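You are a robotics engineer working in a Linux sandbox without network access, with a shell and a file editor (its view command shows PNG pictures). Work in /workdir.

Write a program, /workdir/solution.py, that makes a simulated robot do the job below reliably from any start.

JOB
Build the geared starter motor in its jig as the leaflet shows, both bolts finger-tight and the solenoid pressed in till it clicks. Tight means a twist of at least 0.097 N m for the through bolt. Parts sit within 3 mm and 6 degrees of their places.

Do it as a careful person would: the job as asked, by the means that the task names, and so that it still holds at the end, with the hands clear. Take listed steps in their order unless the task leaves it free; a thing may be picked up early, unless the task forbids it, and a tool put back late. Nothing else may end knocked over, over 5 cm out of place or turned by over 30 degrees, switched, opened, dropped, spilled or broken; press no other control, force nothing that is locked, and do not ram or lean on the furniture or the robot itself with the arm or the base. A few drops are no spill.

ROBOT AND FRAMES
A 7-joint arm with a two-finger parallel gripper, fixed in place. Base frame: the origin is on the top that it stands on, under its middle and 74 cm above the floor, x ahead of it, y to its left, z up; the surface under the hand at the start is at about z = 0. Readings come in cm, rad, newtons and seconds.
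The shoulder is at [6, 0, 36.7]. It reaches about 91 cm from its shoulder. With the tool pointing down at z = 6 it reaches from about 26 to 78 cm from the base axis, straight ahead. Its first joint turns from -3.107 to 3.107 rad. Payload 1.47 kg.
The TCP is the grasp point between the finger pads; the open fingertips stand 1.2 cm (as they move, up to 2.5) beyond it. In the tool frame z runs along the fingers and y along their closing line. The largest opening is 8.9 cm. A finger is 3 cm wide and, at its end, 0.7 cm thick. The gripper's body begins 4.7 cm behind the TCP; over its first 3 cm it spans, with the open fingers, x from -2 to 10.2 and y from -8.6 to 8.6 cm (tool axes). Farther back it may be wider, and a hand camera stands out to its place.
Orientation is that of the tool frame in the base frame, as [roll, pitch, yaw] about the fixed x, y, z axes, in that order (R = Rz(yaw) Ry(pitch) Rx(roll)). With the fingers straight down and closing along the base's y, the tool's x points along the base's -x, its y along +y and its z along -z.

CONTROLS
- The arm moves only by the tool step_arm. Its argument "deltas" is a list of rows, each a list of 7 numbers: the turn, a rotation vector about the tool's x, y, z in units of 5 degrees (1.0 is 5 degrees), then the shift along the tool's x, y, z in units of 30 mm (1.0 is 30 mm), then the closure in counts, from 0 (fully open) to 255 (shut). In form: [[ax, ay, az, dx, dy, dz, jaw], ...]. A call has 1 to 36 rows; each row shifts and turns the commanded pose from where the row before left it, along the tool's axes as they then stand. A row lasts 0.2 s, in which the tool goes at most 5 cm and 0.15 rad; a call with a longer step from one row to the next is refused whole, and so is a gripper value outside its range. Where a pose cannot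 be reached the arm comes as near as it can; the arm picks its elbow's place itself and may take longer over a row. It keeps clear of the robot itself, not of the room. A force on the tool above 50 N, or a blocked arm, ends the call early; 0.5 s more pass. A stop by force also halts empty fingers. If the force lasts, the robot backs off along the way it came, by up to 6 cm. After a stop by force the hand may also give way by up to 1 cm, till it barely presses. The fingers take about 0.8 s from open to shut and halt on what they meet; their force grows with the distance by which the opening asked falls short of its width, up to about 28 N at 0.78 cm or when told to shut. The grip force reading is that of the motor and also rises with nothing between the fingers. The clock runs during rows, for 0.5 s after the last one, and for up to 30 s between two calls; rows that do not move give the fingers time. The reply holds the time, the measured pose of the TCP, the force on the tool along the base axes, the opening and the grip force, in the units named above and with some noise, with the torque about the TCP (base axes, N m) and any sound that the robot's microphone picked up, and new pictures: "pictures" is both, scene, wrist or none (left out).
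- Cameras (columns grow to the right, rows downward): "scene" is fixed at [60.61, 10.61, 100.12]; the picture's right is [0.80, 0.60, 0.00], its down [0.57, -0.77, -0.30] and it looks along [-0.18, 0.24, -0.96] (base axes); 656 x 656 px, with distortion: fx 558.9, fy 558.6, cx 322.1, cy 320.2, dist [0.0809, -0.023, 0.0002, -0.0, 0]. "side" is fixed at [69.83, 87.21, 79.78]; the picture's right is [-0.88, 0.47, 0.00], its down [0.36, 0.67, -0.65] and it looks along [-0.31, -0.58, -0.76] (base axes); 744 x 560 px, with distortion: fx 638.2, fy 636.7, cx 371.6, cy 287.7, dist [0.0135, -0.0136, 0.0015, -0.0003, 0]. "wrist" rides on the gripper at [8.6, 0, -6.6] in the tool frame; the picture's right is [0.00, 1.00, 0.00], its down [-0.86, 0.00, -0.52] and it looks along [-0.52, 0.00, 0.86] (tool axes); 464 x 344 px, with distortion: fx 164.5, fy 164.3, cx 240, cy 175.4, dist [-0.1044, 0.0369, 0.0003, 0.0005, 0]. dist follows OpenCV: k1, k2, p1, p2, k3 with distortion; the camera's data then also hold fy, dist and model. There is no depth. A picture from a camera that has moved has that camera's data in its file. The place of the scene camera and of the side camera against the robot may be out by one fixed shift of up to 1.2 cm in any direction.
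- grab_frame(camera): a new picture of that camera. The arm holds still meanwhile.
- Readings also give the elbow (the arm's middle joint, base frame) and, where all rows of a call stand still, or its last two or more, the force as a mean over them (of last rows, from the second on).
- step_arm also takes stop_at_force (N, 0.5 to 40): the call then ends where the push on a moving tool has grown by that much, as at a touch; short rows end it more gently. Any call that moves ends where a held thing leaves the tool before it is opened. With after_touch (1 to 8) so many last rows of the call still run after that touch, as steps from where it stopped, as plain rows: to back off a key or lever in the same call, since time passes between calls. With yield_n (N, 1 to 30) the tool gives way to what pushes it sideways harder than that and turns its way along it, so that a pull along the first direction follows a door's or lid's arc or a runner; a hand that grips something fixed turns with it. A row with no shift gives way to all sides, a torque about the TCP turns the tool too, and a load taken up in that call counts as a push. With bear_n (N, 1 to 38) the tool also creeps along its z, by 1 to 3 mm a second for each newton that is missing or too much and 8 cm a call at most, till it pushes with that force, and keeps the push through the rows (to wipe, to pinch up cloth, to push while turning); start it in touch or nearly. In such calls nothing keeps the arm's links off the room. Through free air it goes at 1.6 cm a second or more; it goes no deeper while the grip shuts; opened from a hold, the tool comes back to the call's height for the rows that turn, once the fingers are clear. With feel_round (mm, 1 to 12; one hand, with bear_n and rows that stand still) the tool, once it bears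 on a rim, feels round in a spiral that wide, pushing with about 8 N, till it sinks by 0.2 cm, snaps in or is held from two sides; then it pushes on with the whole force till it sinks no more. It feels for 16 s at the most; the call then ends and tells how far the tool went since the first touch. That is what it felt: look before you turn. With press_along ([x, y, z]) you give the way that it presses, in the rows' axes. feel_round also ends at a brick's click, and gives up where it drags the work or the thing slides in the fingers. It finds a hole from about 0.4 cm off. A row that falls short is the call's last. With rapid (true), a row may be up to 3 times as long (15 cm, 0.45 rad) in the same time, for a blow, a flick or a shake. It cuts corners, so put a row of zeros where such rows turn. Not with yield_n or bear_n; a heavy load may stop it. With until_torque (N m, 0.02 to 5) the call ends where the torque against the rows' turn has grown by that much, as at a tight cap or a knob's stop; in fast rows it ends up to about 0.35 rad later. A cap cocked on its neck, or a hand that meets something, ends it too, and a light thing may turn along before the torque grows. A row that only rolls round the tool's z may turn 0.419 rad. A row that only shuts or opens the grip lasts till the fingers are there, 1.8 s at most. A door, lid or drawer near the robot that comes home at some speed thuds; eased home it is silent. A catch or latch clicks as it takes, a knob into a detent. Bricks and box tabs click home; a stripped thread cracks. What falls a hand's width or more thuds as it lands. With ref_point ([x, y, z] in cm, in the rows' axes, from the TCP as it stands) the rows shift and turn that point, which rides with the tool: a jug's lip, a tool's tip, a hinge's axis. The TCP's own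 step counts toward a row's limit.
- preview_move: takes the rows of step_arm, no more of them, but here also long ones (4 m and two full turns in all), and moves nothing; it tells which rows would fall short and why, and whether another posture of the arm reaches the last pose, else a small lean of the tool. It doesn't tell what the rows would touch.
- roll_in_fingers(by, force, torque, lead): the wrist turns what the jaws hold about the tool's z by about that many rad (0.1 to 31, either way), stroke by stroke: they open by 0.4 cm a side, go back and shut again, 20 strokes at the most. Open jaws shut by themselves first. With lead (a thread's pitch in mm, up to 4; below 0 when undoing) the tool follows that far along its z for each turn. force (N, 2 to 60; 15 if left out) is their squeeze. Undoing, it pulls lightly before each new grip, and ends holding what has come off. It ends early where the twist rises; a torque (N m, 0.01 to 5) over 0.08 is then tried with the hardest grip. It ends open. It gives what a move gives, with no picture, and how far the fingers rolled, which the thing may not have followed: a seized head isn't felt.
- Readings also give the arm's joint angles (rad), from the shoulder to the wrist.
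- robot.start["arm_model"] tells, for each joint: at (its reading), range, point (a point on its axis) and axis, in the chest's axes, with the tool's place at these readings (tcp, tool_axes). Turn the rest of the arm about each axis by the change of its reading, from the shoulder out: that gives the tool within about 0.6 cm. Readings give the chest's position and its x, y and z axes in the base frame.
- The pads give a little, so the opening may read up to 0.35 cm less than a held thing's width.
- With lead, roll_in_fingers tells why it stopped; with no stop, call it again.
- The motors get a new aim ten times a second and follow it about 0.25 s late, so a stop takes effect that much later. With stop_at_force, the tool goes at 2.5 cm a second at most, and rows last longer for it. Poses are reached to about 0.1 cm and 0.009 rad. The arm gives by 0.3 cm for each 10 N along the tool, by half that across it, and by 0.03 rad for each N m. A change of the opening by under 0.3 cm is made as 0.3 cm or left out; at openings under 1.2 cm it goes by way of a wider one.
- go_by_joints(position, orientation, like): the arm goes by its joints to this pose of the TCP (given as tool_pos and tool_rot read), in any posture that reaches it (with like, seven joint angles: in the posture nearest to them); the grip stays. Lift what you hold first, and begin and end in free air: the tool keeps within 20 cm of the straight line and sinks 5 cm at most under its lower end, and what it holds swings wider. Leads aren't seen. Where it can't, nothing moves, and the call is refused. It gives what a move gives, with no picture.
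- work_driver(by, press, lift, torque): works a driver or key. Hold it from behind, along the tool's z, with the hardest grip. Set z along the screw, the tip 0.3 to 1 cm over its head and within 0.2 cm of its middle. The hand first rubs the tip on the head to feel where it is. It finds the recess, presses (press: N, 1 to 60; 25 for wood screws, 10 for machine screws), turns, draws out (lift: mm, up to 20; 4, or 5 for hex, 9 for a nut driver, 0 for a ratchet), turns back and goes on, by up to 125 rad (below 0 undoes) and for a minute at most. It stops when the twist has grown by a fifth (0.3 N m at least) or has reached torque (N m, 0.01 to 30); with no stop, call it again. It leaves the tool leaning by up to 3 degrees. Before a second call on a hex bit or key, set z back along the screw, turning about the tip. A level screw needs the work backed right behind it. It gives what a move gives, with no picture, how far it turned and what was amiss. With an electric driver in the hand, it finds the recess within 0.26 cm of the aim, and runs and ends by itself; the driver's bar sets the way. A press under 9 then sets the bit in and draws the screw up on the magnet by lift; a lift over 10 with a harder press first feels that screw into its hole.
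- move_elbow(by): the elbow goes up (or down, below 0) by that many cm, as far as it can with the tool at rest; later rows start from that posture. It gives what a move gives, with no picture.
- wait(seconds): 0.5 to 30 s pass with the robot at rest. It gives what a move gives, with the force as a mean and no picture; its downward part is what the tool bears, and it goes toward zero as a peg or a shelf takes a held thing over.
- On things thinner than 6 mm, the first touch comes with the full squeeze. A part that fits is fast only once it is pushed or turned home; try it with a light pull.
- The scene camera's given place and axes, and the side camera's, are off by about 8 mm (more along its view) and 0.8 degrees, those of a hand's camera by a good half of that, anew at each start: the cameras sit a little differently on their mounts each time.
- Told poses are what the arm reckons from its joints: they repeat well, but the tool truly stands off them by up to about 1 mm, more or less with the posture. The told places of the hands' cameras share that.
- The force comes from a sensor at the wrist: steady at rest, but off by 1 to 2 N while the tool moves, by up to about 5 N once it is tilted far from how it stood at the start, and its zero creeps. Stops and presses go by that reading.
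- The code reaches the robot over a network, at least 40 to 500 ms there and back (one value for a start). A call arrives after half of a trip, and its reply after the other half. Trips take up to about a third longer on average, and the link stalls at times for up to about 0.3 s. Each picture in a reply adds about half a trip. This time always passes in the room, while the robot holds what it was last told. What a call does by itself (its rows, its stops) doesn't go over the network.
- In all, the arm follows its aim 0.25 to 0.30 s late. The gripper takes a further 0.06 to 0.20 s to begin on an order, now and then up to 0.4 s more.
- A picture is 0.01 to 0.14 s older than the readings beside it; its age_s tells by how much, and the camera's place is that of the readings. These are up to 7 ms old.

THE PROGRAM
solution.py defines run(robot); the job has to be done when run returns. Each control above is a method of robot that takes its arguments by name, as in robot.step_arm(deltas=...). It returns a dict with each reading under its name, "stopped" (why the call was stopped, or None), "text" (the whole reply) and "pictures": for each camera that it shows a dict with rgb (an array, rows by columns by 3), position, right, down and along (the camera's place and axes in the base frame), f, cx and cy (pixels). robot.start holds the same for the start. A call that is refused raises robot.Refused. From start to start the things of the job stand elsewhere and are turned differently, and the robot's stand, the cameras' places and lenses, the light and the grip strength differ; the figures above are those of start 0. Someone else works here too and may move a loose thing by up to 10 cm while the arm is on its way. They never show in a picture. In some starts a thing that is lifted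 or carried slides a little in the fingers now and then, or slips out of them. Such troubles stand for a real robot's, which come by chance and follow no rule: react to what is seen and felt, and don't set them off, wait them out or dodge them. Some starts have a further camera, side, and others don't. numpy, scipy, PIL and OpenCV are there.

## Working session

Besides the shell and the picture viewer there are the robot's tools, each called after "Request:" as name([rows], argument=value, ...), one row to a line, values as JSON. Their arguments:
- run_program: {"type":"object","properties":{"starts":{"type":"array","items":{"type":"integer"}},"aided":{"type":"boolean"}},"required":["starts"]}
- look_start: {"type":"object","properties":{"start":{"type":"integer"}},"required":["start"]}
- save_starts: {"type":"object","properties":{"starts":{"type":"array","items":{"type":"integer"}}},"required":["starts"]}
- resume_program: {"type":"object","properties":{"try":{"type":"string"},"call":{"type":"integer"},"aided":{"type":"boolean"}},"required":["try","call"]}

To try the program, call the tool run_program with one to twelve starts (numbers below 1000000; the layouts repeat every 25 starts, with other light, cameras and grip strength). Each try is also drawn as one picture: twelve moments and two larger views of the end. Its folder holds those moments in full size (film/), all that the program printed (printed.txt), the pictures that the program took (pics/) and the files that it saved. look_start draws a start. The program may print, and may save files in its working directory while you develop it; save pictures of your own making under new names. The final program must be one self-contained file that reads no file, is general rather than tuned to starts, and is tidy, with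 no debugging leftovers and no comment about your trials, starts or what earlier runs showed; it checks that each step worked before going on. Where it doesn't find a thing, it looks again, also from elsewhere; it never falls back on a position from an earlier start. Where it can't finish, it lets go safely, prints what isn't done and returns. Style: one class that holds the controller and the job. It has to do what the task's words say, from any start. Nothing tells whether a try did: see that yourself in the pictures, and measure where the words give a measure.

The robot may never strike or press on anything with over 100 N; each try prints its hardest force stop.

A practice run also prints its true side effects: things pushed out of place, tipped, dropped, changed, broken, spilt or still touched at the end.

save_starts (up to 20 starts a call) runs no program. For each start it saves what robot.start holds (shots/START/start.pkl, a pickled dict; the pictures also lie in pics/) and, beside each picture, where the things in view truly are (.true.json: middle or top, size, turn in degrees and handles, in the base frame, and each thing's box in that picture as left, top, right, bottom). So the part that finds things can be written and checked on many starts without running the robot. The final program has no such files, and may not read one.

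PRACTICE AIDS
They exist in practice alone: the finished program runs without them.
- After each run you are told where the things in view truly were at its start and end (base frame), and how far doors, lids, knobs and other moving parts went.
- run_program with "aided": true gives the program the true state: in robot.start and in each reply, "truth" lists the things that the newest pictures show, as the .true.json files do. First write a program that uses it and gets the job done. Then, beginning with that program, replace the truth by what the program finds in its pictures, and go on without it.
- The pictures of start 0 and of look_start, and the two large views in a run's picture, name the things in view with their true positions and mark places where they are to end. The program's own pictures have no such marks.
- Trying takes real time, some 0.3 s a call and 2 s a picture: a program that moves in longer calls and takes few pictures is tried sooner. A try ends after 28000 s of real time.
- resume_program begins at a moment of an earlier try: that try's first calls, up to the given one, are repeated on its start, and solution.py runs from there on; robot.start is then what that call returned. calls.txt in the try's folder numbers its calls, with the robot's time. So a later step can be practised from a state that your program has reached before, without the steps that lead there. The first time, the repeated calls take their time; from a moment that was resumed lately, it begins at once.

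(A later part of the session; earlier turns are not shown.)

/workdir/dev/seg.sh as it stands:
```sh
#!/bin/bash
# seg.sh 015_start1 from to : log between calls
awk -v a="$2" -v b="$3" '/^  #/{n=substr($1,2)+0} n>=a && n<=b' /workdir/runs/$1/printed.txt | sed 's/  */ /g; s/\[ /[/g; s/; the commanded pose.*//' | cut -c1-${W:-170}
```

```bash
cd /workdir && sed -n 420,860p src/2_job.py
```

```text
        poses = [shift(30, 0) @ turn(z=a) @ shift(0, 1.8) for a in np.arange(36) * np.pi / 18]
        for angle in (None, -0.9, 0.9, 0.0):
            if angle is not None:
                self.travel(from_polar([angle, 28, 38, 0, 0, 0, 0]))
            self.jig = self.spot_jig(self.overview(), poses, 65)
            if self.jig is not None:
                self.jig[2, 3] = 0
                return
        raise Trouble('the jig was not found')

    def calibrate_hand_camera(self):
        """Looks at the jig from all round to learn how the hand's camera sits on its mount."""
        def over_jig(yaw, height, back):
            yaw += azimuth(self.jig[:3, 3])
            return pointing_down(apply(self.jig, (0, -2, height)) - back * heading(yaw), yaw)

        self.unwind()
        self.park()
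        self.first_pictures = {camera: self.overview(camera).image
                               for camera in self.robot.start['pictures'] if camera != 'wrist'}
        view = self.aligned_overview()
        self.fixed[1:] = [Thing(RACKS, self.jig), self.find_leaflet(view)]
        self.loose = [Sighting(shape, self.jig @ shift(*place), 0.9) for shape, place in IN_RACKS]
        self.survey(view, self.bench_centres())
        views, hand = [], hand_model(self.opening)
        for yaw, height, back in ((2.1, 22, 2), (2.1, 13, 5), (0.7, 13, 0), (0, 22, 6),
                                  (-0.7, 13, 5), (-2.1, 13, 0), (-2.1, 22, 6)):
            pose = over_jig(yaw, height, back)
            while pose[2, 3] < 36 and room_round([Thing(hand, pose)], self.things(), 4.0) < 3.5:
                pose = raised(pose, 1.0)
            self.travel(pose)
            view = self.look()
            seen = self.spot_jig(view, [self.jig], 5)
            if seen is not None:
                views.append((view, seen))
        if len(views) < 4:
            raise Trouble('the hand camera does not see the jig')
        self.mount, jig, error = calibrate(views, self.jig, [])
        if error > 0.6:
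            raise Trouble('the views of the jig do not agree')
        correction = jig @ inverse(self.jig)
        self.jig = jig
        self.outward = azimuth(jig[:3, 3]) - yaw_of(jig)
        self.loose = [seen._replace(pose=correction @ seen.pose) for seen in self.loose]
        self.fixed[1:] = [Thing(shape, correction @ pose) for shape, pose in self.fixed[1:]]

    def park(self, aside=0.0):
        """Draws the arm back out of the scene camera's view of the bench."""
        self.travel(from_polar([azimuth(self.jig[:3, 3]) + aside, 24, 38, 0, 0, 0, 0]))

    def aligned_overview(self, camera='scene'):
        """A picture from a fixed camera, whose place is corrected by where it shows the jig."""
        view = self.overview(camera)
        seen = self.spot_jig(view, [self.jig], 5)
        return view if seen is None else view._replace(pose=self.jig @ inverse(seen) @ view.pose)

    def find_leaflet(self, view):
        poses = [self.jig @ shift(0, 16) @ turn(z=a) @ turn(x=LEAFLET_SLOPE)
                 for a in np.radians(np.arange(-24, 25, 4))]
        pose = colour_search(view, LEAFLET, poses, 18)[0].pose
        line = np.arange(-2, 2.1, 0.25)
        turns = [turn_about(pose[:3, 3], (0, 0, a)) for a in np.arange(-0.16, 0.16, 0.01)]
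        moves = [shift(x, y) @ spin for spin in turns for x in line for y in line]
        return Thing(LEAFLET, edge_scan(view, Thing(LEAFLET, pose), [], moves))

    def candidates(self, view, part, pose, radius, others, count):
        """Places round a pose where the view seems to show the part standing, the likeliest first."""
        period = period_of(part)
        poses = [pose @ turn(z=a) for a in np.arange(0, max(period, 0.1), 0.27)]
        found = []
        for rough in colour_search(view, part.model, poses, radius, others, count):
            if rough.score < 0.35:
                continue
            if apart(rough.pose, pose) > 3:
                rough = colour_search(view, part.model, [rough.pose], 3, others)[0]
            foot = rough.pose[:3, 3]
            floor, sight = self.floor_at(foot), foot - view.pose[:3, 3]
            near = shift(*sight * (floor - foot[2]) / sight[2]) @ rough.pose
            fit = self.fit_standing(view, part, near, 0.4, others)
            if fit.score > (0.62 if view.hand else 0.5) and fit.score * rough.score > 0.3:
                found.append(Sighting(part.model, fit.pose, fit.score * rough.score + bool(view.hand)))
        return sorted(found, key=lambda seen: -seen.score)

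    @staticmethod
    def fit_standing(view, part, pose, radius, others):
        """Fits a part that stands near a pose, and at its height, to the edges in a view."""
        near, period = scan_level(view, Thing(part.model, pose), others, radius), period_of(part)
        if period:
            near = scan_yaw(view, Thing(part.model, near), others, period)
        fit = fit_pose([view], Thing(part.model, near), others, [1, 1, 0.02, 0, 0, 0.3 * bool(period)],
                       (2.5, 1.5, 1.5))
        return Fit(raised(fit.pose, pose[2, 3] - fit.pose[2, 3]), fit.score)

    def on_bench(self, point, margin=0.0):
        local = apply(inverse(self.jig), point)[:2]
        return (local + margin > BENCH[0]).all() and (local - margin < BENCH[1]).all()

    def floor_at(self, point):
        """The height on which a part comes to rest there: the bench's or that of the jig's plate."""
        plate = JIG.prisms[1]
        local = apply(inverse(self.jig), point) * (1, 1, 0)
        return PLATE_TOP * (local @ plate.planes.T <= plate.reach).all()

    def bench_centres(self):
        """The centres of squares of 22 cm that cover the bench."""
        line = range(-66, 67, 22)
        centres = [self.jig[:3, 3] * (1, 1, 0) + (x, y, 0) for x in line for y in line]
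        return [centre for centre in centres if self.on_bench(centre, 12)]

    def missing(self, part):
        """How many parts of that kind are neither in the jig nor known to be anywhere."""
        return (sum(other.model is part.model and other.name not in self.built for other in PARTS.values())
                - sum(seen.model is part.model for seen in self.loose))

    def survey(self, view, centres):
        """Notes the parts that a view shows standing on the bench and that are not known yet."""
        for part in ON_BENCH:
            known = [seen for seen in self.loose if seen.model is part.model]
            count, others = self.missing(part) + len(known), self.things(*known)
            found = [seen for centre in centres if count for seen in
                     self.candidates(view, part, shift(*centre[:2]), 11.5, others, count + 1)]
            for seen in sorted(found, key=lambda seen: -seen.score):
                foot = seen.pose[:3, 3]
                if count and self.on_bench(foot) and clearance(foot[None] + 0.4 * UP, others) > 0.3:
                    others.append(Thing(*seen[:2]))
                    count -= 1
                    if all(apart(seen.pose, old.pose) > 1.5 for old in known):
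                        self.loose.append(seen)

    def confirm(self, view, part, old):
        """Renews a sighting from near by, or drops it if the part is not there."""
        self.forget(old)
        thing, others, period = Thing(*old[:2]), self.things(), period_of(part)
        if self.stands_free(old):
            fit = self.fit_standing(view, part, old.pose, 1.0, others)
            self.loose += (self.candidates(view, part, old.pose, 2.5, others, 1)
                           or [Sighting(part.model, fit.pose, 1.3)] * (fit.score > 0.6))
            return
        fit = fit_pose([view], thing._replace(pose=scan_level(view, thing, others, 0.2)), others,
                       [0.1, 0.1, 0.02, 0, 0, 0.1 * bool(period or tilt_of(old.pose) > 0.1)])
        racked = any(shape is old.model and apart(old.pose, self.jig @ shift(*place)) < 0.4
                     for shape, place in IN_RACKS)
        if fit.score > 0.35:
            self.loose.append(Sighting(part.model, fit.pose, max(1 + fit.score, old.score)))
        elif racked or share_in_view(view, thing, others) < 0.3:
            self.loose.append(old._replace(score=max(1.3, old.score)))

    @staticmethod
    def stands_free(seen):
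        return (any(part.model is seen.model for part in ON_BENCH)
                and seen.pose[2, 3] < PLATE_TOP + 0.1 and tilt_of(seen.pose) < 0.01)

    def review(self, view, centre):
        """Brings what is known of the loose parts round a place up to date."""
        for old in sorted(self.loose, key=lambda seen: -height_of(seen.model)):
            if (self.stands_free(old) and 1 < apart(old.pose, centre) < 14
                    and share_in_view(view, Thing(*old[:2]), self.things(old)) > 0.7):
                self.confirm(view, next(part for part in ON_BENCH if part.model is old.model), old)
        self.survey(view, [centre[:3, 3]])

    def see_jig(self, view):
        """Takes the jig's pose as it appears from the arm's present posture."""
        fit = fit_pose([view], Thing(JIG, self.jig), self.things('jig'), [0.2, 0.2, 0.2, 0, 0, 0.01])
        if fit.score < 0.5:
            raise Trouble('the jig is not seen in its place')
        self.jig = fit.pose

    def see_built(self, view, part):
        """The pose of a part that is in the jig, in the jig's frame."""
        thing = Thing(part.model, self.jig @ self.built[part.name])
        others = self.things(part.name)
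        if part.model is BOLT:
            if sample(view.maps[OCHRE], project(view, apply(thing.pose, [[12.6 * UP]]))) < 0.5:
                return Fit(self.built[part.name], 0.0)
            thing = Thing(BOLT_HEAD, thing.pose)
            thing = thing._replace(pose=edge_scan(view, thing, others, [shift(z=z / 10) for z in range(7)]))
            thing = thing._replace(pose=scan_yaw(view, thing, others, period_of(part)))
        fit = fit_pose([view], thing, others, [0.1, 0.1, 0.2, 0.02, 0.02, 0.1 * bool(period_of(part))],
                       (4, 3, 2, 1.5, 1.5))
        return Fit(inverse(self.jig) @ fit.pose, fit.score)

    def see_carrier(self, view):
        """The turn of the drive shaft, which spins freely with the planets on it."""
        names = list(self.built)
        shaft = self.built['drive shaft']
        planets = [disc(0.82, 6.0, 7.0, BRASS, at=(inverse(shaft) @ self.built[name])[:2, 3])
                   for name in names[1:]]
        shape, others = model(*SHAFT.prisms, *planets), self.things(*names)
        spun = scan_yaw(view, Thing(shape, self.jig @ shaft @ turn(z=-0.54)), others, 1.1)
        kept, spun = (fit_pose([view], Thing(shape, pose), others, [0.02, 0.02, 0.01, 0, 0, 0.05],
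                               (2, 1.5, 1.5)) for pose in (self.jig @ shaft, spun))
        fit = spun if spun.score > max(kept.score + 0.1, 0.72) else kept
        return turn(z=yaw_of(inverse(self.jig @ shaft) @ fit.pose) * (fit.score > 0.55))

    # ---- looking for what is missing

    def traces_of(self, part, view, centres, earlier=None):
        known = [points_of([thing]) for thing in self.things('jig') if thing.model is not RACKS]
        if not view.hand:
            cube = ARM_RADIUS * np.array(list(itertools.product((-1.2, 1.2), repeat=3)))
            known += [np.vstack([cube + self.reply['elbow'], cube + end])
                      for end in (SHOULDER, wrist_of(self.tool))]
            known.append(apply(self.tool, hand_model(WIDEST).points))
        supports = [thing for thing in self.things() if thing.model is RACKS or thing.model is JIG]
        return traces(view, part.model, centres, known, supports, earlier)[:2]

    def leads(self, part):
        """Points at which a part may be: where it was last, where the fixed cameras show
        something new, and then wherever any camera shows its colours."""
        hints = [middle_of(hint) for hint in self.hints]
        yield from (point for point in hints if np.linalg.norm((point - self.tool[:3, 3])[:2]) < 7)
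        centres = sorted(self.bench_centres(), key=lambda centre: np.linalg.norm(centre - self.tool[:3, 3]))
        for aside in (0.0, -0.9, 0.9):
            self.park(aside)
            new, old = [], []
            for camera, earlier in self.first_pictures.items():
                view = self.aligned_overview(camera)
                if camera == 'scene' and not aside:
                    self.fixed[2] = self.find_leaflet(view)
                new += self.traces_of(part, view, centres, earlier)
                old += self.traces_of(part, view, centres)
            yield from new[:1] + hints + old[:1] + new[1:] + old[1:]
        for centre in centres:
            view = self.look_at(centre, 0.0, 16.0)
            if view is not None:
                yield from self.traces_of(part, view, [centre])

    def search(self, part):
        tried = []
        for point in self.leads(part):
            if all(np.linalg.norm(point - other) > 3 for other in tried):
                tried.append(point)
                if self.inspect(part, point):
                    self.hints = []
                    return True
        print(f'The {part.name} is not to be seen.')
        return False

    def vantage(self, point):
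        """The place over which the hand's camera, turned to any side, sees a point best."""
        things, targets = self.things(), point + heading(HEXAGON)

        def hidden(aside):
            eyes = point + aside + CAMERA[0] * heading(HEXAGON) + 20 * UP
            return np.linalg.norm(aside) / 40 + np.mean(
                [cast(things, eye, unit(targets - eye))[0] < np.linalg.norm(targets - eye, axis=1)
                 for eye in eyes])

        return point + min([np.zeros(3), *(10 * heading(ROUND[::2]))], key=hidden)

    def inspect(self, part, point):
        """Looks at a place from three sides and notes the part if it is there."""
        place = self.vantage(point) if point[2] < 4 else point
        views = [self.look_at(place, yaw) for yaw in np.copysign(2.1, polar(self.tool)[3]) * np.r_[1, 0, -1]]
        views, seat = [view for view in views if view is not None], self.seat_of(part)
        guesses = [pose for pose in (self.jig @ seat, *(hint.pose for hint in self.hints))
                   if np.linalg.norm(middle_of(Thing(part.model, pose)) - point) < 7]
        if len(views) < 2:
            return False
        pose = find_any_way_up(views, part.model, period_of(part), point, guesses, self.things())
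        if pose is None:
            return False
        pose = self.settled(part, pose)
        if in_seat(part, self.jig @ seat, pose):
            self.built[part.name] = seat
        else:
            self.loose.append(Sighting(part.model, pose, 3.0))
        return True

    def settled(self, part, pose):
        """The pose made upright and put on the bench, where it is nearly so."""
        middle, axis = middle_of(Thing(part.model, pose)), pose[:3, 2]
        if tilt_of(pose) > lie_of(part, pose):
            pose, axis = turn_about(middle, np.pi * pose[:3, 0]) @ pose, -axis
        if tilt_of(pose) < 0.25 / np.ptp(part.model.points, axis=0).max():
            pose = turn_about(middle, swing(axis, UP)) @ pose
        points = apply(pose, part.model.points)
        gap = min(point[2] - self.floor_at(point) for point in points)
        return raised(pose, -gap) if abs(gap) < 0.22 else pose

    # ---- picking up

    def seat_of(self, part):
        """Where the part belongs, in the jig's frame."""
        number = int(part.name[-1]) - 1 if part.name[-1].isdigit() else 0
        x = y = 0.0
        if part.model is PLANET:
            outward = heading(self.outward)
            x, y, _ = PINS[np.argsort(-PINS @ outward)[number]]
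        elif part.model is BOLT:
            x = BOLT_SPAN * (1 - 2 * number)
        elif part.model is SOLENOID:
            y = SOCKET_Y
        return shift(x, y, part.seat)

    def plan_place(self, part, grip, in_hand, things):
        """The part's seat in the jig's frame, turned so that the hand has the most room."""
        seat, hand, count = self.seat_of(part), hand_model(max(grip.width, 1.2) + 0.8), part.folds or 24
        for short in np.arange(0, 0.1 + part.fallen.slides * (not grip.usual), 0.5):
            best = Fit(None, -np.inf)
            for angle in np.arange(count) * 2 * np.pi / count:
                tool = self.jig @ seat @ turn(z=angle) @ inverse(in_hand)
                if reachable(raised(tool, short)) and reachable(raised(tool, part.lead + 2)):
                    room = room_for(hand, raised(tool, short + 0.25), things, 1.0)
                    score = room + 2 * min(room, 0.3) - 0.15 * roll_cost(tool)
                    if room > (0.1 if grip.usual else 0.5) and score > best.score:
                        best = Fit(seat @ turn(z=angle), score)
            if best.pose is not None:
                return Goal(best.pose, short)
        return None

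    def free_spots(self, things):
        """Places on the bench with much room round them and at a handy distance from the arm."""
        def merit(spot):
            handy = 0.4 * min(8 - abs(np.linalg.norm(spot[:2] - SHOULDER[:2]) - 45), 0)
            return clearance(spot + np.outer((0.5, 6.0), UP), things, 12.0) + handy

        spots = apply(self.jig, [(x, y, 0) for x in range(-32, 41, 4) for y in range(-18, 7, 4)]) * (1, 1, 0)
        return sorted(spots, key=merit, reverse=True)[:8]

    @staticmethod
    def plan_rest(part, grip, in_hand, things, spots, tilt):
        """Where to put a part on the bench so that it comes to rest with the given tilt."""
        def miss(lean):
            return abs(lie_of(part, pointing_down((0, 0, 0), 0, lean) @ in_hand) - tilt)

        hand, slack = hand_model(grip.width), 0.3 if tilt else part.fallen.rights
        leans = wrap(np.arctan2(in_hand[0, 2], -in_hand[2, 2]) + np.arange(128) * np.pi / 64)
        for off, lean in sorted((miss(lean) + abs(lean) / 50, lean) for lean in leans[abs(leans) < 1.15]):
            tool, short = pointing_down((0, 0, 0), 0, lean), 1.5 * (off > 0.9)
            height = -apply(tool @ in_hand, part.model.points)[:, 2].min()
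            if off > slack or room_over_bench(hand, raised(tool, height + short)) < 0.1:
                continue
            for spot, yaw in itertools.product(spots, (1.4, -1.4, 0.7, -0.7, 0.0)):
                tool = pointing_down(spot + height * UP, azimuth(spot) + yaw, lean)
                if (reachable(tool) and reachable(raised(tool, 12))
                        and room_for(hand, raised(tool, short + 1), things, 1.5) > 1
                        and clearance(apply(tool @ in_hand, part.model.points), things) > 1.5):
                    return Goal(tool @ in_hand, short)
        return None

    def plan_grasp(self, part, seen):
        """The best grip on a loose part, and whether it takes the part straight into the jig.
        If none does, it is one for standing the part on the bench, or else for laying it there."""
        things = self.things(seen)
        spots, yaw_now = self.free_spots(things), polar(self.tool)[3]

        def room_along(way, hand, tool):
            room = np.inf
            for distance in (0, 1.5, 3, 6, 9):
                pose = shift(*distance * way) @ tool
                room = min(room, room_for(hand, pose, things, 1.5) if reachable(raised(pose, 4)) else 0)
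                if room < 0.1:
                    break
            return room

        @lru_cache(None)
        def merit(number):
            grip = grips[number]
            tool, closed = seen.pose @ grip.tool, hand_model(grip.width + 0.3)
            room = room_over_bench(hand_model(grip.width), tool)
            near = things if grip.usual else things + [Thing(*seen[:2])]
            if room < 0.1 or not reachable(tool) or room_round([Thing(closed, tool)], near, 0.1) < 0.03:
                return -np.inf
            rooms = ((room_along(way, hand_model(grip.opening), tool), way) for way in ways_out(tool))
            on_way, way = next((option for option in rooms if option[0] >= 0.1), (-np.inf, UP))
            grips[number], room = grip._replace(way=way), min(room, on_way)
            eye = apply(tool, CAMERA)
            sight = apply(seen.pose, grip.pivot * UP) - eye
            hidden = cast(things, eye, unit(sight[None]), 0.7)[0][0] < np.linalg.norm(sight) - 1.5
            return (room + 4 * min(room, 0.5) - grip.cost - roll_cost(tool) - 0.8 * hidden
                    - 0.1 * abs(polar(tool)[3] - yaw_now)
                    - sum(apart(tool, old) < 2 and np.linalg.norm(spin_of(inverse(old) @ tool)) < 0.4
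                          for old in self.tried_grasps))

        def best_grip(serves):
            best, most = None, -np.inf
            for number in np.argsort([grip.cost for grip in grips]):
                if 3.5 - grips[number].cost > most and merit(number) > most and serves(grips[number]):
                    best, most = grips[number], merit(number)
            return best

        def goes_in(grip):
            return ((grip.usual or not part.fallen.rights and grip.tool[2, 2] < -0.4)
                    and self.plan_place(part, grip, inverse(grip.tool), things))

        def rests(tilt):
            return lambda grip: self.plan_rest(part, grip, inverse(grip.tool), things, spots, tilt)

        grips = list(usual_grips(part)) if tilt_of(seen.pose) < 0.6 else []
        chosen = best_grip(goes_in)
        if chosen is None:
            grips += other_grips(part, seen.pose)
            chosen = best_grip(goes_in)
        if chosen is not None:
            return chosen, True
        chosen = part.fallen.rights and best_grip(rests(0.0)) or best_grip(rests(part.fallen.tilt))
        if chosen is None:
            raise Trouble(f'the hand cannot get at the {part.name}')
        return chosen, False

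    def choose(self, part):
        """The likeliest of the loose parts of that kind that the hand can take, and its plan."""
        options = [seen for seen in self.loose if seen.model is part.model]
        options.sort(key=lambda seen: apart(seen.pose, self.tool) / 10 * (seen.score > 1) - 4 * seen.score)
        for seen in options:
            with suppress(Trouble):
                return seen, *self.plan_grasp(part, seen)
        for seen in options:
            self.doubt(seen)
        raise Trouble(f'no {part.name} is seen where the hand gets at it')

    def doubt(self, seen):
        """Has a part looked for anew, beginning where it seemed to be."""
        self.forget(seen)
        self.hints.append(Thing(*seen[:2]))

    def hover(self, seen, grip):
        grasp, top = seen.pose @ grip.tool, points_of([seen[:2]])[:, 2].max()
        low = apply(grasp, fingertip(grip.width) * UP)[2]
        self.jaw = jaw_for(grip.opening)
        self.travel(shift(*(max(top + 2, CARRY_HEIGHT) - low) * grip.way) @ grasp)

    def pick(self, part):
        """Takes up a part. Returns whether it is held so that it can go into the jig."""
        if abs(self.reply['joint angles'][2]) > 1.3:
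            self.unwind()
        seen, grip, goes_in = self.choose(part)
        for _ in range(6):
            self.hover(seen, grip)
            above, before = self.look(), seen.pose
            self.confirm(above, part, seen)
            self.review(above, before)
            if self.missing(TALLEST) > 0:
                raise Trouble(f'the {TALLEST.name} is no longer where it stood')
            seen, grip, goes_in = self.choose(part)
            if apart(seen.pose, before) < 1.5:
                break
        self.hover(seen, grip)
        try:
            self.take(part, seen, grip, above)
```

```bash
cd /workdir && sed -n 860,1290p src/2_job.py
```

```text
            self.take(part, seen, grip, above)
        except Trouble:
            self.tried_grasps.append(seen.pose @ grip.tool)
            self.doubt(seen)
            raise
        way = seen.pose[:3, 2] if grip.usual and grip.way[2] > 0.8 else grip.way
        in_jig = apart(seen.pose, self.jig) < 7
        hanging = through_cover(part, self.jig @ self.seat_of(part), seen.pose)
        lift = 1.8 if hanging else max(6.0, (part.lead + 1) * in_jig)
        path = [shift(*up * way) @ self.aim for up in (0.2, 0.6, 1.2, lift)]
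        if not (self.follow(path, 2.5, stop_at_force=15) if in_jig else self.follow(path, 8.0)):
            raise Trouble(f'the {part.name} did not come up')
        return goes_in

    def take(self, part, seen, grip, above):
        """Goes down round a part, closes on it and finds how it sits in the fingers."""
        grasp = seen.pose @ grip.tool
        if not self.follow([grasp], 2.5, stop_at_force=5):
            if self.tool[2, 3] > grasp[2, 3] + 0.2:
                raise Trouble(f'the fingers met something beside the {part.name}')
            self.follow([raised(self.aim, 0.15)], 2.0)
        near, thing, others = self.look(), Thing(*seen[:2]), self.things(seen)
        keyed = bool(period_of(part)) or not grip.usual
        in_view = share_in_view(near, thing, others) > 0.25
        sigmas = [0.2, 0.2, 0.06, 0, 0, 0.1 * keyed]
        if in_view and self.stands_free(seen) and fit_pose([near], thing, others, sigmas).score < 0.4:
            raise Trouble(f'the {part.name} is not between the fingers')
        fit = fit_pose([above, near][:1 + in_view], thing, others, sigmas)
        self.grip(-1)
        view = self.look()
        if abs(self.opening - grip.width) > 0.35:
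            raise Trouble(f'the fingers did not close on the {part.name}')
        self.forget(seen)
        pose = self.tool @ squared(part, grip, inverse(self.tool) @ (fit if fit.score > 0.3 else seen).pose)
        fit = fit_pose([view], Thing(part.model, pose), others, [0.1, 0.1, 0.01, 0.01, 0.01, 0.008])
        self.held, self.hold, self.taken_from = part, grip, seen.pose
        self.in_hand = inverse(self.tool) @ (fit.pose if in_view and fit.score > 0.4 else pose)

    def holding(self):
        return self.held is not None and self.opening > self.hold.width - 0.45

    def check_grip(self):
        if not self.holding():
            raise Trouble(f'the {self.held.name} has slipped')

    def see_held(self, view):
        """Finds how the part sits in the fingers now."""
        self.check_grip()
        part, others, usual = self.held, self.things('held'), self.hold.usual
        if part.model is BOLT:
            return self.see_bolt_tip(view)
        keyed, thing = usual and bool(period_of(part)), Thing(part.model, self.tool @ self.in_hand)
        pinch = self.tool @ shift(*apply(self.in_hand, self.hold.pivot * UP))
        sigmas = [0.1, 0.1, 0.01, 0.01, 0.01, 0.01 * keyed] if usual else [0.1, 0.1, 0.05, 0.01, 0.02, 0]
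        fit = fit_pose([view], thing, others, sigmas, frame=pinch)
        slides = [pinch @ shift(x, 0, z) @ turn(y=angle) @ inverse(pinch)
                  for x in np.arange(-0.72, 0.73, 0.08) for z in np.arange(-0.4, 0.9, 0.08)
                  for angle in np.arange(-0.3, 0.31, 0.03)]
        slid = fit_pose([view], thing._replace(pose=edge_scan(view, thing, others, slides)), others,
                        [0.3, 0.1, 0.3, 0.01, 0.1, 0.1 * keyed], frame=pinch)
        before, after = (project(view, apply(pose, thing.model.points)) for pose in (fit.pose, slid.pose))
        if slid.score > fit.score + 0.1 and np.linalg.norm(after - before, axis=1).max() > 2:
            fit = slid
        if fit.score >= 0.4:
            self.in_hand = inverse(self.tool) @ fit.pose
        elif usual:
            raise Trouble(f'the {part.name} is not seen in the fingers')

    def see_bolt_tip(self, view):
        """A held bolt can only tilt straight towards the camera or away from it, which shows
        in nothing but where its colour ends."""
        pose, eye = self.tool @ self.in_hand, view.pose[:3, 3]
        head, tip = apply(pose, 12.1 * UP), pose[:3, 3]
        across = np.cross(unit(tip - head), unit(eye - tip)) @ self.tool[:3, 1]
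        if abs(across) < 0.2:
            return
        axis, angles = np.sign(across) * self.tool[:3, 1], np.arange(-0.35, 0.35, 0.002)
        tips = head + Rotation.from_rotvec(np.outer(angles, axis)).apply(tip - head)
        end = np.argmax(sample(view.maps[GOLD], project(view, tips)[None])[0] < 0.3)
        angle = angles[end] - 0.008
        if end and abs(angle) > 0.019:
            self.in_hand = inverse(self.tool) @ turn_about(head, angle * axis) @ pose

    # ---- putting in

    def line_up(self, part, seat):
        """Looks from over the seat. Gives the seat shifted into line with the pin or hole that
        the part meets first."""
        view = self.look()
        self.see_held(view)
        if self.hold.usual or share_in_view(view, Thing(JIG, self.jig), self.things('jig')) > 0.5:
            self.see_jig(view)
        entry = seat[:3, 3]
        if part.model is PLANET:
            entry = apply(self.see_carrier(view), entry)
        elif part.model is BOLT:
            cover = self.see_built(view, PARTS['end cover'])
            if cover.score > 0.5:
                entry = apply(cover.pose @ inverse(self.built['end cover']), entry + part.lead * UP)
        return self.jig @ shift(*(entry - seat[:3, 3])[:2]) @ seat

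    def tool_for(self, pose, up=0.0):
        """The tool's pose that has the held part so far over a pose."""
        return raised(pose, up) @ inverse(self.in_hand)

    def lower(self, entry, home, lead, end, enough, slack=0.0):
        """Lowers the held part till it bears. Where it is stopped before it is low enough, it
        looks whether it has slid and tries a little to each side. Returns whether it is down."""
        def gap():
            return (self.tool @ self.in_hand)[2, 3] - home[2, 3]

        way = [(entry, lead + 0.4), (entry, lead - 0.55), (home, lead - 0.8), (home, end)]
        probes, lowest, aside, centre = [], np.inf, np.zeros(3), np.zeros(3)
        while True:
            self.follow([shift(*aside) @ self.tool_for(pose, up) for pose, up in way if up < gap()],
                        1.1, stop_at_force=8)
            if gap() >= enough and len(probes) % 6 == 0 and self.held.model is not BOLT:
                with suppress(Trouble):
                    self.see_held(self.look())
            self.check_grip()
            if gap() < lowest - 0.35:
                probes, lowest, centre = PROBES[:4 if gap() < enough + slack else None], gap(), aside
            if gap() < enough or not probes:
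                return gap() < enough + slack
            aside = centre + probes.pop(0)
            start = self.tool_for(entry if gap() > lead - 0.55 else home, gap() + 0.3)
            self.follow([raised(self.aim, 0.3), shift(*aside) @ start], 2.0, stop_at_force=20)

    def let_go(self):
        """Opens the fingers a little and draws them up off the part."""
        thing = Thing(self.held.model, self.tool @ self.in_hand)
        self.grip(max(self.opening, 1.2) + 0.8)
        if not self.hold.usual:
            self.still(8)
        self.held, self.hints = None, [thing]
        low = apply(self.tool, fingertip(self.opening) * UP)[2] - 1.5 * abs(self.tool[2, 0])
        self.rise(max(points_of([thing])[:, 2].max() - low, 0) + 2.0)

    def bring_over_seat(self, part):
        """Returns where the held part is to go, and that pose in line with its way in."""
        seat, pose = self.seat_of(part), self.tool @ self.in_hand
        if through_cover(part, self.jig @ seat, pose):
            seat = seat @ turn(z=yaw_of(inverse(self.jig) @ pose))
            self.follow([self.tool_for(self.jig @ seat, pose[2, 3] - part.seat)], 0.5, stop_at_force=12)
            return Goal(seat, 0.0), self.jig @ seat
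        for _ in range(4):
            goal = self.plan_place(part, self.hold, self.in_hand, self.things('held'))
            if goal is None:
                raise Trouble(f'the {part.name} cannot be put in as it is held')
            self.travel(self.tool_for(self.jig @ goal.pose, part.lead + 2.0))
            entry = self.line_up(part, goal.pose)
            over = self.tool_for(entry, part.lead + 0.6)
            if apart(over, self.tool) < 0.6 and np.linalg.norm(spin_of(inverse(over) @ self.tool)) < 0.06:
                break
        self.follow([over], 4.0)
        return goal, entry

    def place(self, part):
        goal, entry = self.bring_over_seat(part)
        if part.model is BOLT:
            # Once it is well into the cover it is let go in any case, as it would lift the cover.
            end, enough = max(goal.short, BOLT_SINKS), part.lead - 2.0
        else:
            end, enough = goal.short or -0.5, goal.short + 0.15
        # A part that has slid down along the camera's line of sight seems higher than it is.
        slack = 0.4 if part.lead > 0.9 else 0.15
        if not self.lower(entry, self.jig @ goal.pose, part.lead, end, enough, slack):
            raise Trouble(f'the {part.name} does not go into its seat')
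        self.let_go()
        self.built[part.name] = goal.pose
        self.check_seated(part, self.look() if self.hold.usual else None)
        self.hints = []

    def check_seated(self, part, view=None):
        """Strikes a part off those in the jig unless it is seen in its seat."""
        seat = self.built[part.name]
        if view is None:
            view = self.look_at(apply(self.jig @ seat, height_of(part.model) * UP), 0.0, 5.0) or self.look()
        with suppress(Trouble):
            self.see_jig(view)
        fit = self.see_built(view, part)
        if (fit.score < 0.45 or not in_seat(part, seat, fit.pose)
                or part.model is BOLT and not self.stands_straight(part)):
            del self.built[part.name]
            self.hints.append(Thing(part.model, self.jig @ seat))
            raise Trouble(f'the {part.name} does not sit in its place')

    def stands_straight(self, bolt):
        """Whether a bolt's shank is seen to run into its thread, from two sides."""
        for side in (0.9, -0.9):
            seat = self.jig @ self.built[bolt.name]
            x, y = (seat - self.jig)[:2, 3]
            yaw = wrap(np.arctan2(y, x) + side - azimuth(seat[:3, 3]))
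            view = self.look_at(apply(seat, height_of(BOLT) * UP), np.clip(yaw, -2.2, 2.2), 5.0)
            if view is not None and self.shank_in_view(view, bolt) < 0.6:
                return False
        return True

    def shank_in_view(self, view, bolt):
        """How much of a seated bolt's lower shank has its colour, or is hidden."""
        with suppress(Trouble):
            self.see_jig(view)
        eye = view.pose[:3, 3]
        shank = apply(self.jig @ self.built[bolt.name], np.outer(np.arange(0.8, 3.0, 0.2), UP))
        cover = cast(self.things(bolt.name), eye, unit(shank - eye), 0.2)[0]
        hidden = cover < np.linalg.norm(shank - eye, axis=1)
        return np.mean(hidden | (sample(view.maps[GOLD], project(view, shank)[None])[0] > 0.3))

    def set_down(self, part):
        """Puts the held part on a free spot, upright if it can."""
        with suppress(Trouble):
            self.see_held(self.look())
        self.check_grip()
        things, goal = self.things('held'), None
        for tilt in (0.0, part.fallen.tilt):
            goal = goal or self.plan_rest(part, self.hold, self.in_hand, things, self.free_spots(things), tilt)
        if goal is None:
            raise Trouble(f'there is no room for the {part.name}')
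        self.travel(self.tool_for(goal.pose, 7.0))
        if self.follow([self.tool_for(goal.pose, goal.short + 0.6)], 2.5, stop_at_force=5):
            self.follow([self.tool_for(goal.pose, goal.short or -0.4)], 0.5, stop_at_force=3)
        self.check_grip()
        self.let_go()

    def put_back(self, part):
        self.travel(self.tool_for(self.taken_from, 7.0))
        if not self.lower(self.taken_from, self.taken_from, 6.0, -0.5, 0.8):
            raise Trouble(f'the {part.name} does not go back')
        self.let_go()

    def recover(self):
        """Gets the hand empty and up after a step that did not work."""
        part, ways = self.held, [self.put_back, self.set_down]
        for put_away in ways[::-1] if part and part.fallen.rights else ways:
            if self.holding():
                self.follow([raised(self.aim, 1.0)], 2.0)
                with suppress(Trouble):
                    put_away(part)
        if self.holding():
            self.follow([raised(self.aim, -self.tool[2, 3])], 2.5, stop_at_force=4)
            self.let_go()
        elif self.held:
            self.hints = [Thing(part.model, pose) for pose in (self.taken_from, self.jig @ self.seat_of(part))]
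            self.held, self.knocked = None, apart(self.tool, self.jig) < 15
        if self.jaw == 255:
            self.grip(self.opening + 1.0)
        with suppress(Trouble):
            self.rise(max(1.0, 20 - self.tool[2, 3]))

    def advance(self, part):
        """Takes the next step towards having the part in the jig. Returns False if one is lost."""
        for wanted in (part, TALLEST):
            if self.missing(wanted) > 0:
                return self.search(wanted)
        last = PARTS[list(self.built)[-1]] if self.built else None
        knocked, self.knocked = self.knocked, False
        if knocked and last and not any(last.model is shape for shape in (SHAFT, PLANET, BOLT)):
            self.check_seated(last)
        if self.pick(part):
            self.place(part)
        else:
            self.set_down(part)
        return True

    def put_in(self, parts):
        """Works on the first of the parts that is not in the jig, till all are."""
        steps = Counter()
        while todo := [part for part in parts if part.name not in self.built]:
            part = todo[0]
            if steps[part.name] > 14:
                raise Trouble(f'the {part.name} could not be put in')
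            steps[part.name] += 1
            try:
                if not self.advance(part):
                    steps[part.name] += 7
            except (Trouble, self.robot.Refused) as trouble:
                print(f'Trying again, as {trouble}.')
                self.recover()

    def persist(self, step, *arguments):
        """Takes a step, up to three times where it does not work."""
        for _ in range(2):
            try:
                return step(*arguments)
            except (Trouble, self.robot.Refused) as trouble:
                print(f'Trying again, as {trouble}.')
                self.recover()
        return step(*arguments)

    # ---- fastening

    def reach_for(self, part, opening, height, yaws):
        """Brings the open fingers, pointing straight down, to a height on a part in the jig."""
        def over(pose, up):
            tools = [pointing_down(apply(pose, (height + up) * UP), yaw_of(pose) + yaw)
                     @ shift(z=-fingertip(opening)) for yaw in yaws]
            return min(tools, key=lambda tool: abs(polar(tool)[3]))

        self.jaw = jaw_for(opening)
        self.travel(over(self.jig @ self.built[part.name], 2.8))
        view = self.look()
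        self.see_jig(view)
        fit = self.see_built(view, part)
        if fit.score < 0.35:
            raise Trouble(f'the {part.name} is not seen in its place')
        x, y, z = self.built[part.name][:3, 3]
        if fit.pose[2, 3] > z + 0.3:
            z = fit.pose[2, 3]
            self.built[part.name] = shift(x, y, min(z, part.seat))
        pose = self.jig @ shift(x, y, z) @ turn(z=yaw_of(fit.pose))
        self.travel(over(pose, 2.0))
        if not self.follow([over(pose, 0.0)], 2.5, stop_at_force=6):
            raise Trouble(f'the fingers met something at the {part.name}')

    def screw(self, bolt, angle):
        """Turns a bolt in by an angle at the most. Returns the twist that stopped it, or 0."""
        self.persist(self.reach_for, bolt, bolt.width + 1.2, bolt.tips + 0.1, HEXAGON)
        turned, why = 0.0, None
        while turned < angle - 0.2 and not why:
            reply = self.note(self.robot.roll_in_fingers(
                by=min(angle - turned, 17.0), force=40 if angle < 7 else 15, torque=TIGHT_TORQUE,
                lead=PITCH_MM))
            turned, why = turned + max(reply['fingers rolled'], 0.5), reply['stopped']
        self.jaw = jaw_for(bolt.width + 1.2)
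        self.rise(3.0)
        self.built[bolt.name] = raised(self.built[bolt.name], -ADVANCE * min(turned, self.turn_left(bolt)))
        about = re.search(r'about ([\d.]+) N m', why or '')
        return float(about[1]) if about else TIGHT_TORQUE * ('torque asked for' in (why or ''))

    def turn_left(self, bolt):
        return (self.built[bolt.name][2, 3] - bolt.seat + THREAD_LENGTH) / ADVANCE

    def tighten(self, bolt, tries):
        """Returns whether the bolt took the twist with its head down on the cover."""
        return any(self.screw(bolt, self.turn_left(bolt) + 2.5) >= LEAST_TORQUE and self.turn_left(bolt) < 6
                   for _ in range(tries))

    def tighten_bolts(self):
        """Runs both bolts down before either is tight, as one alone would cock the cover, and
        goes over them a second time, as each shifts the load on the other."""
        self.screw(BOLTS[1], self.turn_left(BOLTS[1]) - 4.0)
        for bolt in BOLTS:
            if not self.tighten(bolt, 12):
                raise Trouble(f'{bolt.name} does not get tight')
        for bolt in BOLTS:
            self.tighten(bolt, 2)

    def press_home(self, part):
        """Presses on the solenoid with the fingertips, harder and harder, till it clicks."""
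        if self.clicked:
            return
        self.reach_for(part, 1.3, height_of(part.model) + 0.4, SQUARE[1::2])
        start = self.aim
        self.follow([raised(start, -1.8)], 1.0, stop_at_force=5)
        for _ in range(14):
            if self.clicked or np.linalg.norm(self.reply['wrist_force']) > 43:
                break
            # The arm bends outward under the load, which each step takes back.
            back = (start - self.tool)[:2, 3] + GIVE * np.array(self.reply['wrist_force'][:2])
            self.follow([shift(*np.clip(0.8 * back, -0.15, 0.15), -0.18) @ self.aim], 1.5)
        self.rise(start[2, 3] + 3.0 - self.aim[2, 3])
        if not self.clicked:
            raise Trouble(f'the {part.name} did not click')

    def build(self):
        *motor, solenoid = PARTS.values()
        if self.jig is None:
            self.find_jig()
            self.persist(self.calibrate_hand_camera)
        self.put_in(motor)
        self.tighten_bolts()
        self.tight, self.clicked = True, False
        self.put_in([solenoid])
        self.persist(self.press_home, solenoid)
        self.check_seated(solenoid, self.look())
        self.park()

    def work(self):
        """Does the job, or as much of it as can be done."""
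        try:
            self.build()
            print('The starter motor is built.')
        except (Trouble, self.robot.Refused) as trouble:
            with suppress(Trouble, self.robot.Refused):
                self.recover()
                self.rise(10.0)
            left = [f'the {name} is not in its place' for name in PARTS if name not in self.built]
            left += ['the bolts are not tight'] * (not self.tight)
            left += ['the solenoid is not pressed in'] * (not (self.tight and self.clicked))
            print(f'Stopped, as {trouble}. Not done: {"; ".join(left)}.')


def run(robot):
    StarterBuilder(robot).work()
```

```bash
cd /workdir && cat dev/x_tilt.py; W=200 dev/seg.sh 024_start37 275 300 | cut -c1-200 | head -70
```

```text
# dev only: leaves each bolt hanging beside the deck once
_lower0 = StarterBuilder.lower; _done = set()
def _lower(s, entry, home, lead, *a):
    if s.held.model is not BOLT or s.held.name in _done or lead < 10: return _lower0(s, entry, home, lead, *a)
    _done.add(s.held.name); out = unit((home - s.jig)[:3, 3] * (1, 1, 0)); rng = np.random.default_rng(int(abs(s.jig[0, 3]) * 1e4))
    out = apply(turn(z=rng.uniform(-.9, .9)), out); T = turn_about(apply(entry, 10.7 * UP), np.cross(out, UP) * .17)
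    s.follow([s.tool_for(entry, 8.0), T @ s.tool_for(entry, 6.0), T @ s.tool_for(entry, 3.0), T @ s.tool_for(entry, 0.2)], 1.5, stop_at_force=8); print('!! TILTED', _G['n'])
    return True
StarterBuilder.lower = _lower
 #275 t656.6 step delt=14 p [24.63, -26.65, 33.22] F [0.0, -0.8, 0.0] Tz 0.02 w 1.22 27.8 e 66
 #276 t657.5 step delt=1 pict=wrist p [24.64, -26.6, 33.21] F [0.0, -0.9, -0.1] Tz 0.02 w 1.22 27.6 e 66
 in hand [3.5 -0.03 -14.06 -0.17 -11.7 119.98]
 fit jig 0.96 [25.04 -30.98 0.1 0. 0. 90. ] d [0.02 -0. 0.03] 
 fit end cover 0.94 [25.07 -31. 14.42 -0.14 -0.2 -89.74] d [0.04 -0.02 -0.18] truth [25.0, -31.0, 16.1] foot 14.5 yaw -90.0 tilt 0
 SEEN end cover [-0.02 -0.04 14.32 -0.2 0.14 -179.73] 0.94
 #277 t658.9 step delt=2 p [24.63, -26.58, 31.76] F [-0.1, -0.8, -0.2] Tz 0.02 w 1.22 27.4 e 66
 #278 t666.8 step delt=36 stop=8 p [25.33, -27.3, 22.03] F [0.0, -1.1, 0.0] Tz 0.02 w 1.22 27.4 e 66
 #279 t668.8 step delt=6 stop=8 p [25.19, -27.21, 20.4] F [-0.2, -1.1, 0.0] Tz 0.01 w 1.22 28.3 e 66
!! TILTED 279
 #280 t670.3 step delt=2 p [25.19, -27.2, 20.39] F [-0.3, -1.0, 0.6] Tz 0.0 w 2.09 0.1 e 66
 #281 t671.8 step delt=4 p [25.2, -27.15, 23.52] F [0.0, -0.8, 0.3] Tz 0.02 w 2.09 0.1 e 66
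 #282 t672.7 step delt=1 pict=wrist p [25.19, -27.15, 23.49] F [0.0, -0.8, 0.5] Tz 0.02 w 2.09 0.0 e 66
 fit jig 0.92 [25.02 -30.96 0.03 0. 0. 89.98] d [-0.01 0.02 -0.07] 
 SEEN through bolt 1 [4. 0. 5.6 0. 0. -15. ] 0.0
!! TROUBLE in place 282 : the through bolt 1 does not sit in its place
Trying again, as the through bolt 1 does not sit in its place.
== recover after call 282
 #283 t674.0 step delt=2 p [25.16, -27.14, 24.54] F [0.1, -1.0, 0.3] Tz 0.02 w 2.09 0.0 e 66
== search through bolt 1 after call 283
 #284 t677.5 step delt=10 p [24.98, -26.94, 23.58] F [0.3, -0.9, 0.5] Tz 0.03 w 8.89 0.0 e 66
 #285 t680.3 step delt=10 p [24.68, -26.58, 22.24] F [0.2, -1.0, 0.4] Tz 0.02 w 8.89 0.1 e 66
 #286 t681.2 step delt=1 pict=wrist p [24.69, -26.58, 22.27] F [0.2, -1.1, 0.4] Tz 0.02 w 8.89 0.2 e 66
 #287 t686.6 step delt=19 p [24.72, -26.63, 22.27] F [0.4, -1.0, 0.2] Tz 0.02 w 8.89 0.1 e 66
 #288 t687.5 step delt=1 pict=wrist p [24.72, -26.64, 22.3] F [0.3, -1.2, 0.3] Tz 0.02 w 8.89 0.0 e 66
 #289 t692.8 step delt=19 p [24.73, -26.65, 22.35] F [0.4, -1.0, 0.3] Tz 0.01 w 8.89 0.0 e 66
 #290 t693.8 step delt=1 pict=wrist p [24.73, -26.64, 22.34] F [0.4, -1.1, 0.5] Tz 0.01 w 8.89 0.0 e 66
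!! INSPECT 290 False [4. 0. 12.] (array([4.5, 0.2, 11.4]), 8)
 #291 t713.6 step delt=18 p [18.61, -20.47, 38.07] F [0.5, -1.0, 0.3] Tz 0.01 w 8.89 0.2 e 57
 #292 t714.7 move by=30 p [18.6, -20.48, 38.05] F [0.4, -1.2, 0.5] Tz 0.02 w 8.89 0.0 e 57 out of reach, approached as far as the arm can: row 1
 #293 grab_frame {'camera': 'scene'}
 #294 grab_frame {'camera': 'side'}
 #295 t726.7 step delt=16 p [31.26, 10.78, 10.92] F [0.4, -1.1, 0.5] Tz 0.02 w 8.89 0.0 e 66
 #296 t727.6 step delt=1 pict=wrist p [31.3, 10.77, 10.94] F [0.3, -1.4, 0.3] Tz 0.02 w 8.89 0.1 e 66
 #297 t732.4 step delt=19 p [31.31, 10.79, 10.94] F [0.4, -1.1, 0.5] Tz 0.02 w 8.89 0.1 e 66
 #298 t733.3 step delt=1 pict=wrist p [31.31, 10.79, 10.95] F [0.3, -1.0, 0.5] Tz 0.01 w 8.89 0.0 e 66
 #299 t738.0 step delt=19 p [31.3, 10.78, 11.03] F [0.3, -0.9, 0.4] Tz 0.01 w 8.89 0.0 e 66
 #300 t738.9 step delt=1 pict=wrist p [31.3, 10.79, 11.04] F [0.6, -0.9, 0.4] Tz 0.02 w 8.89 0.1 e 66
!! INSPECT 300 False [42. -6. 1.] (array([26.5, -4.2, 6.3]), 0)
```

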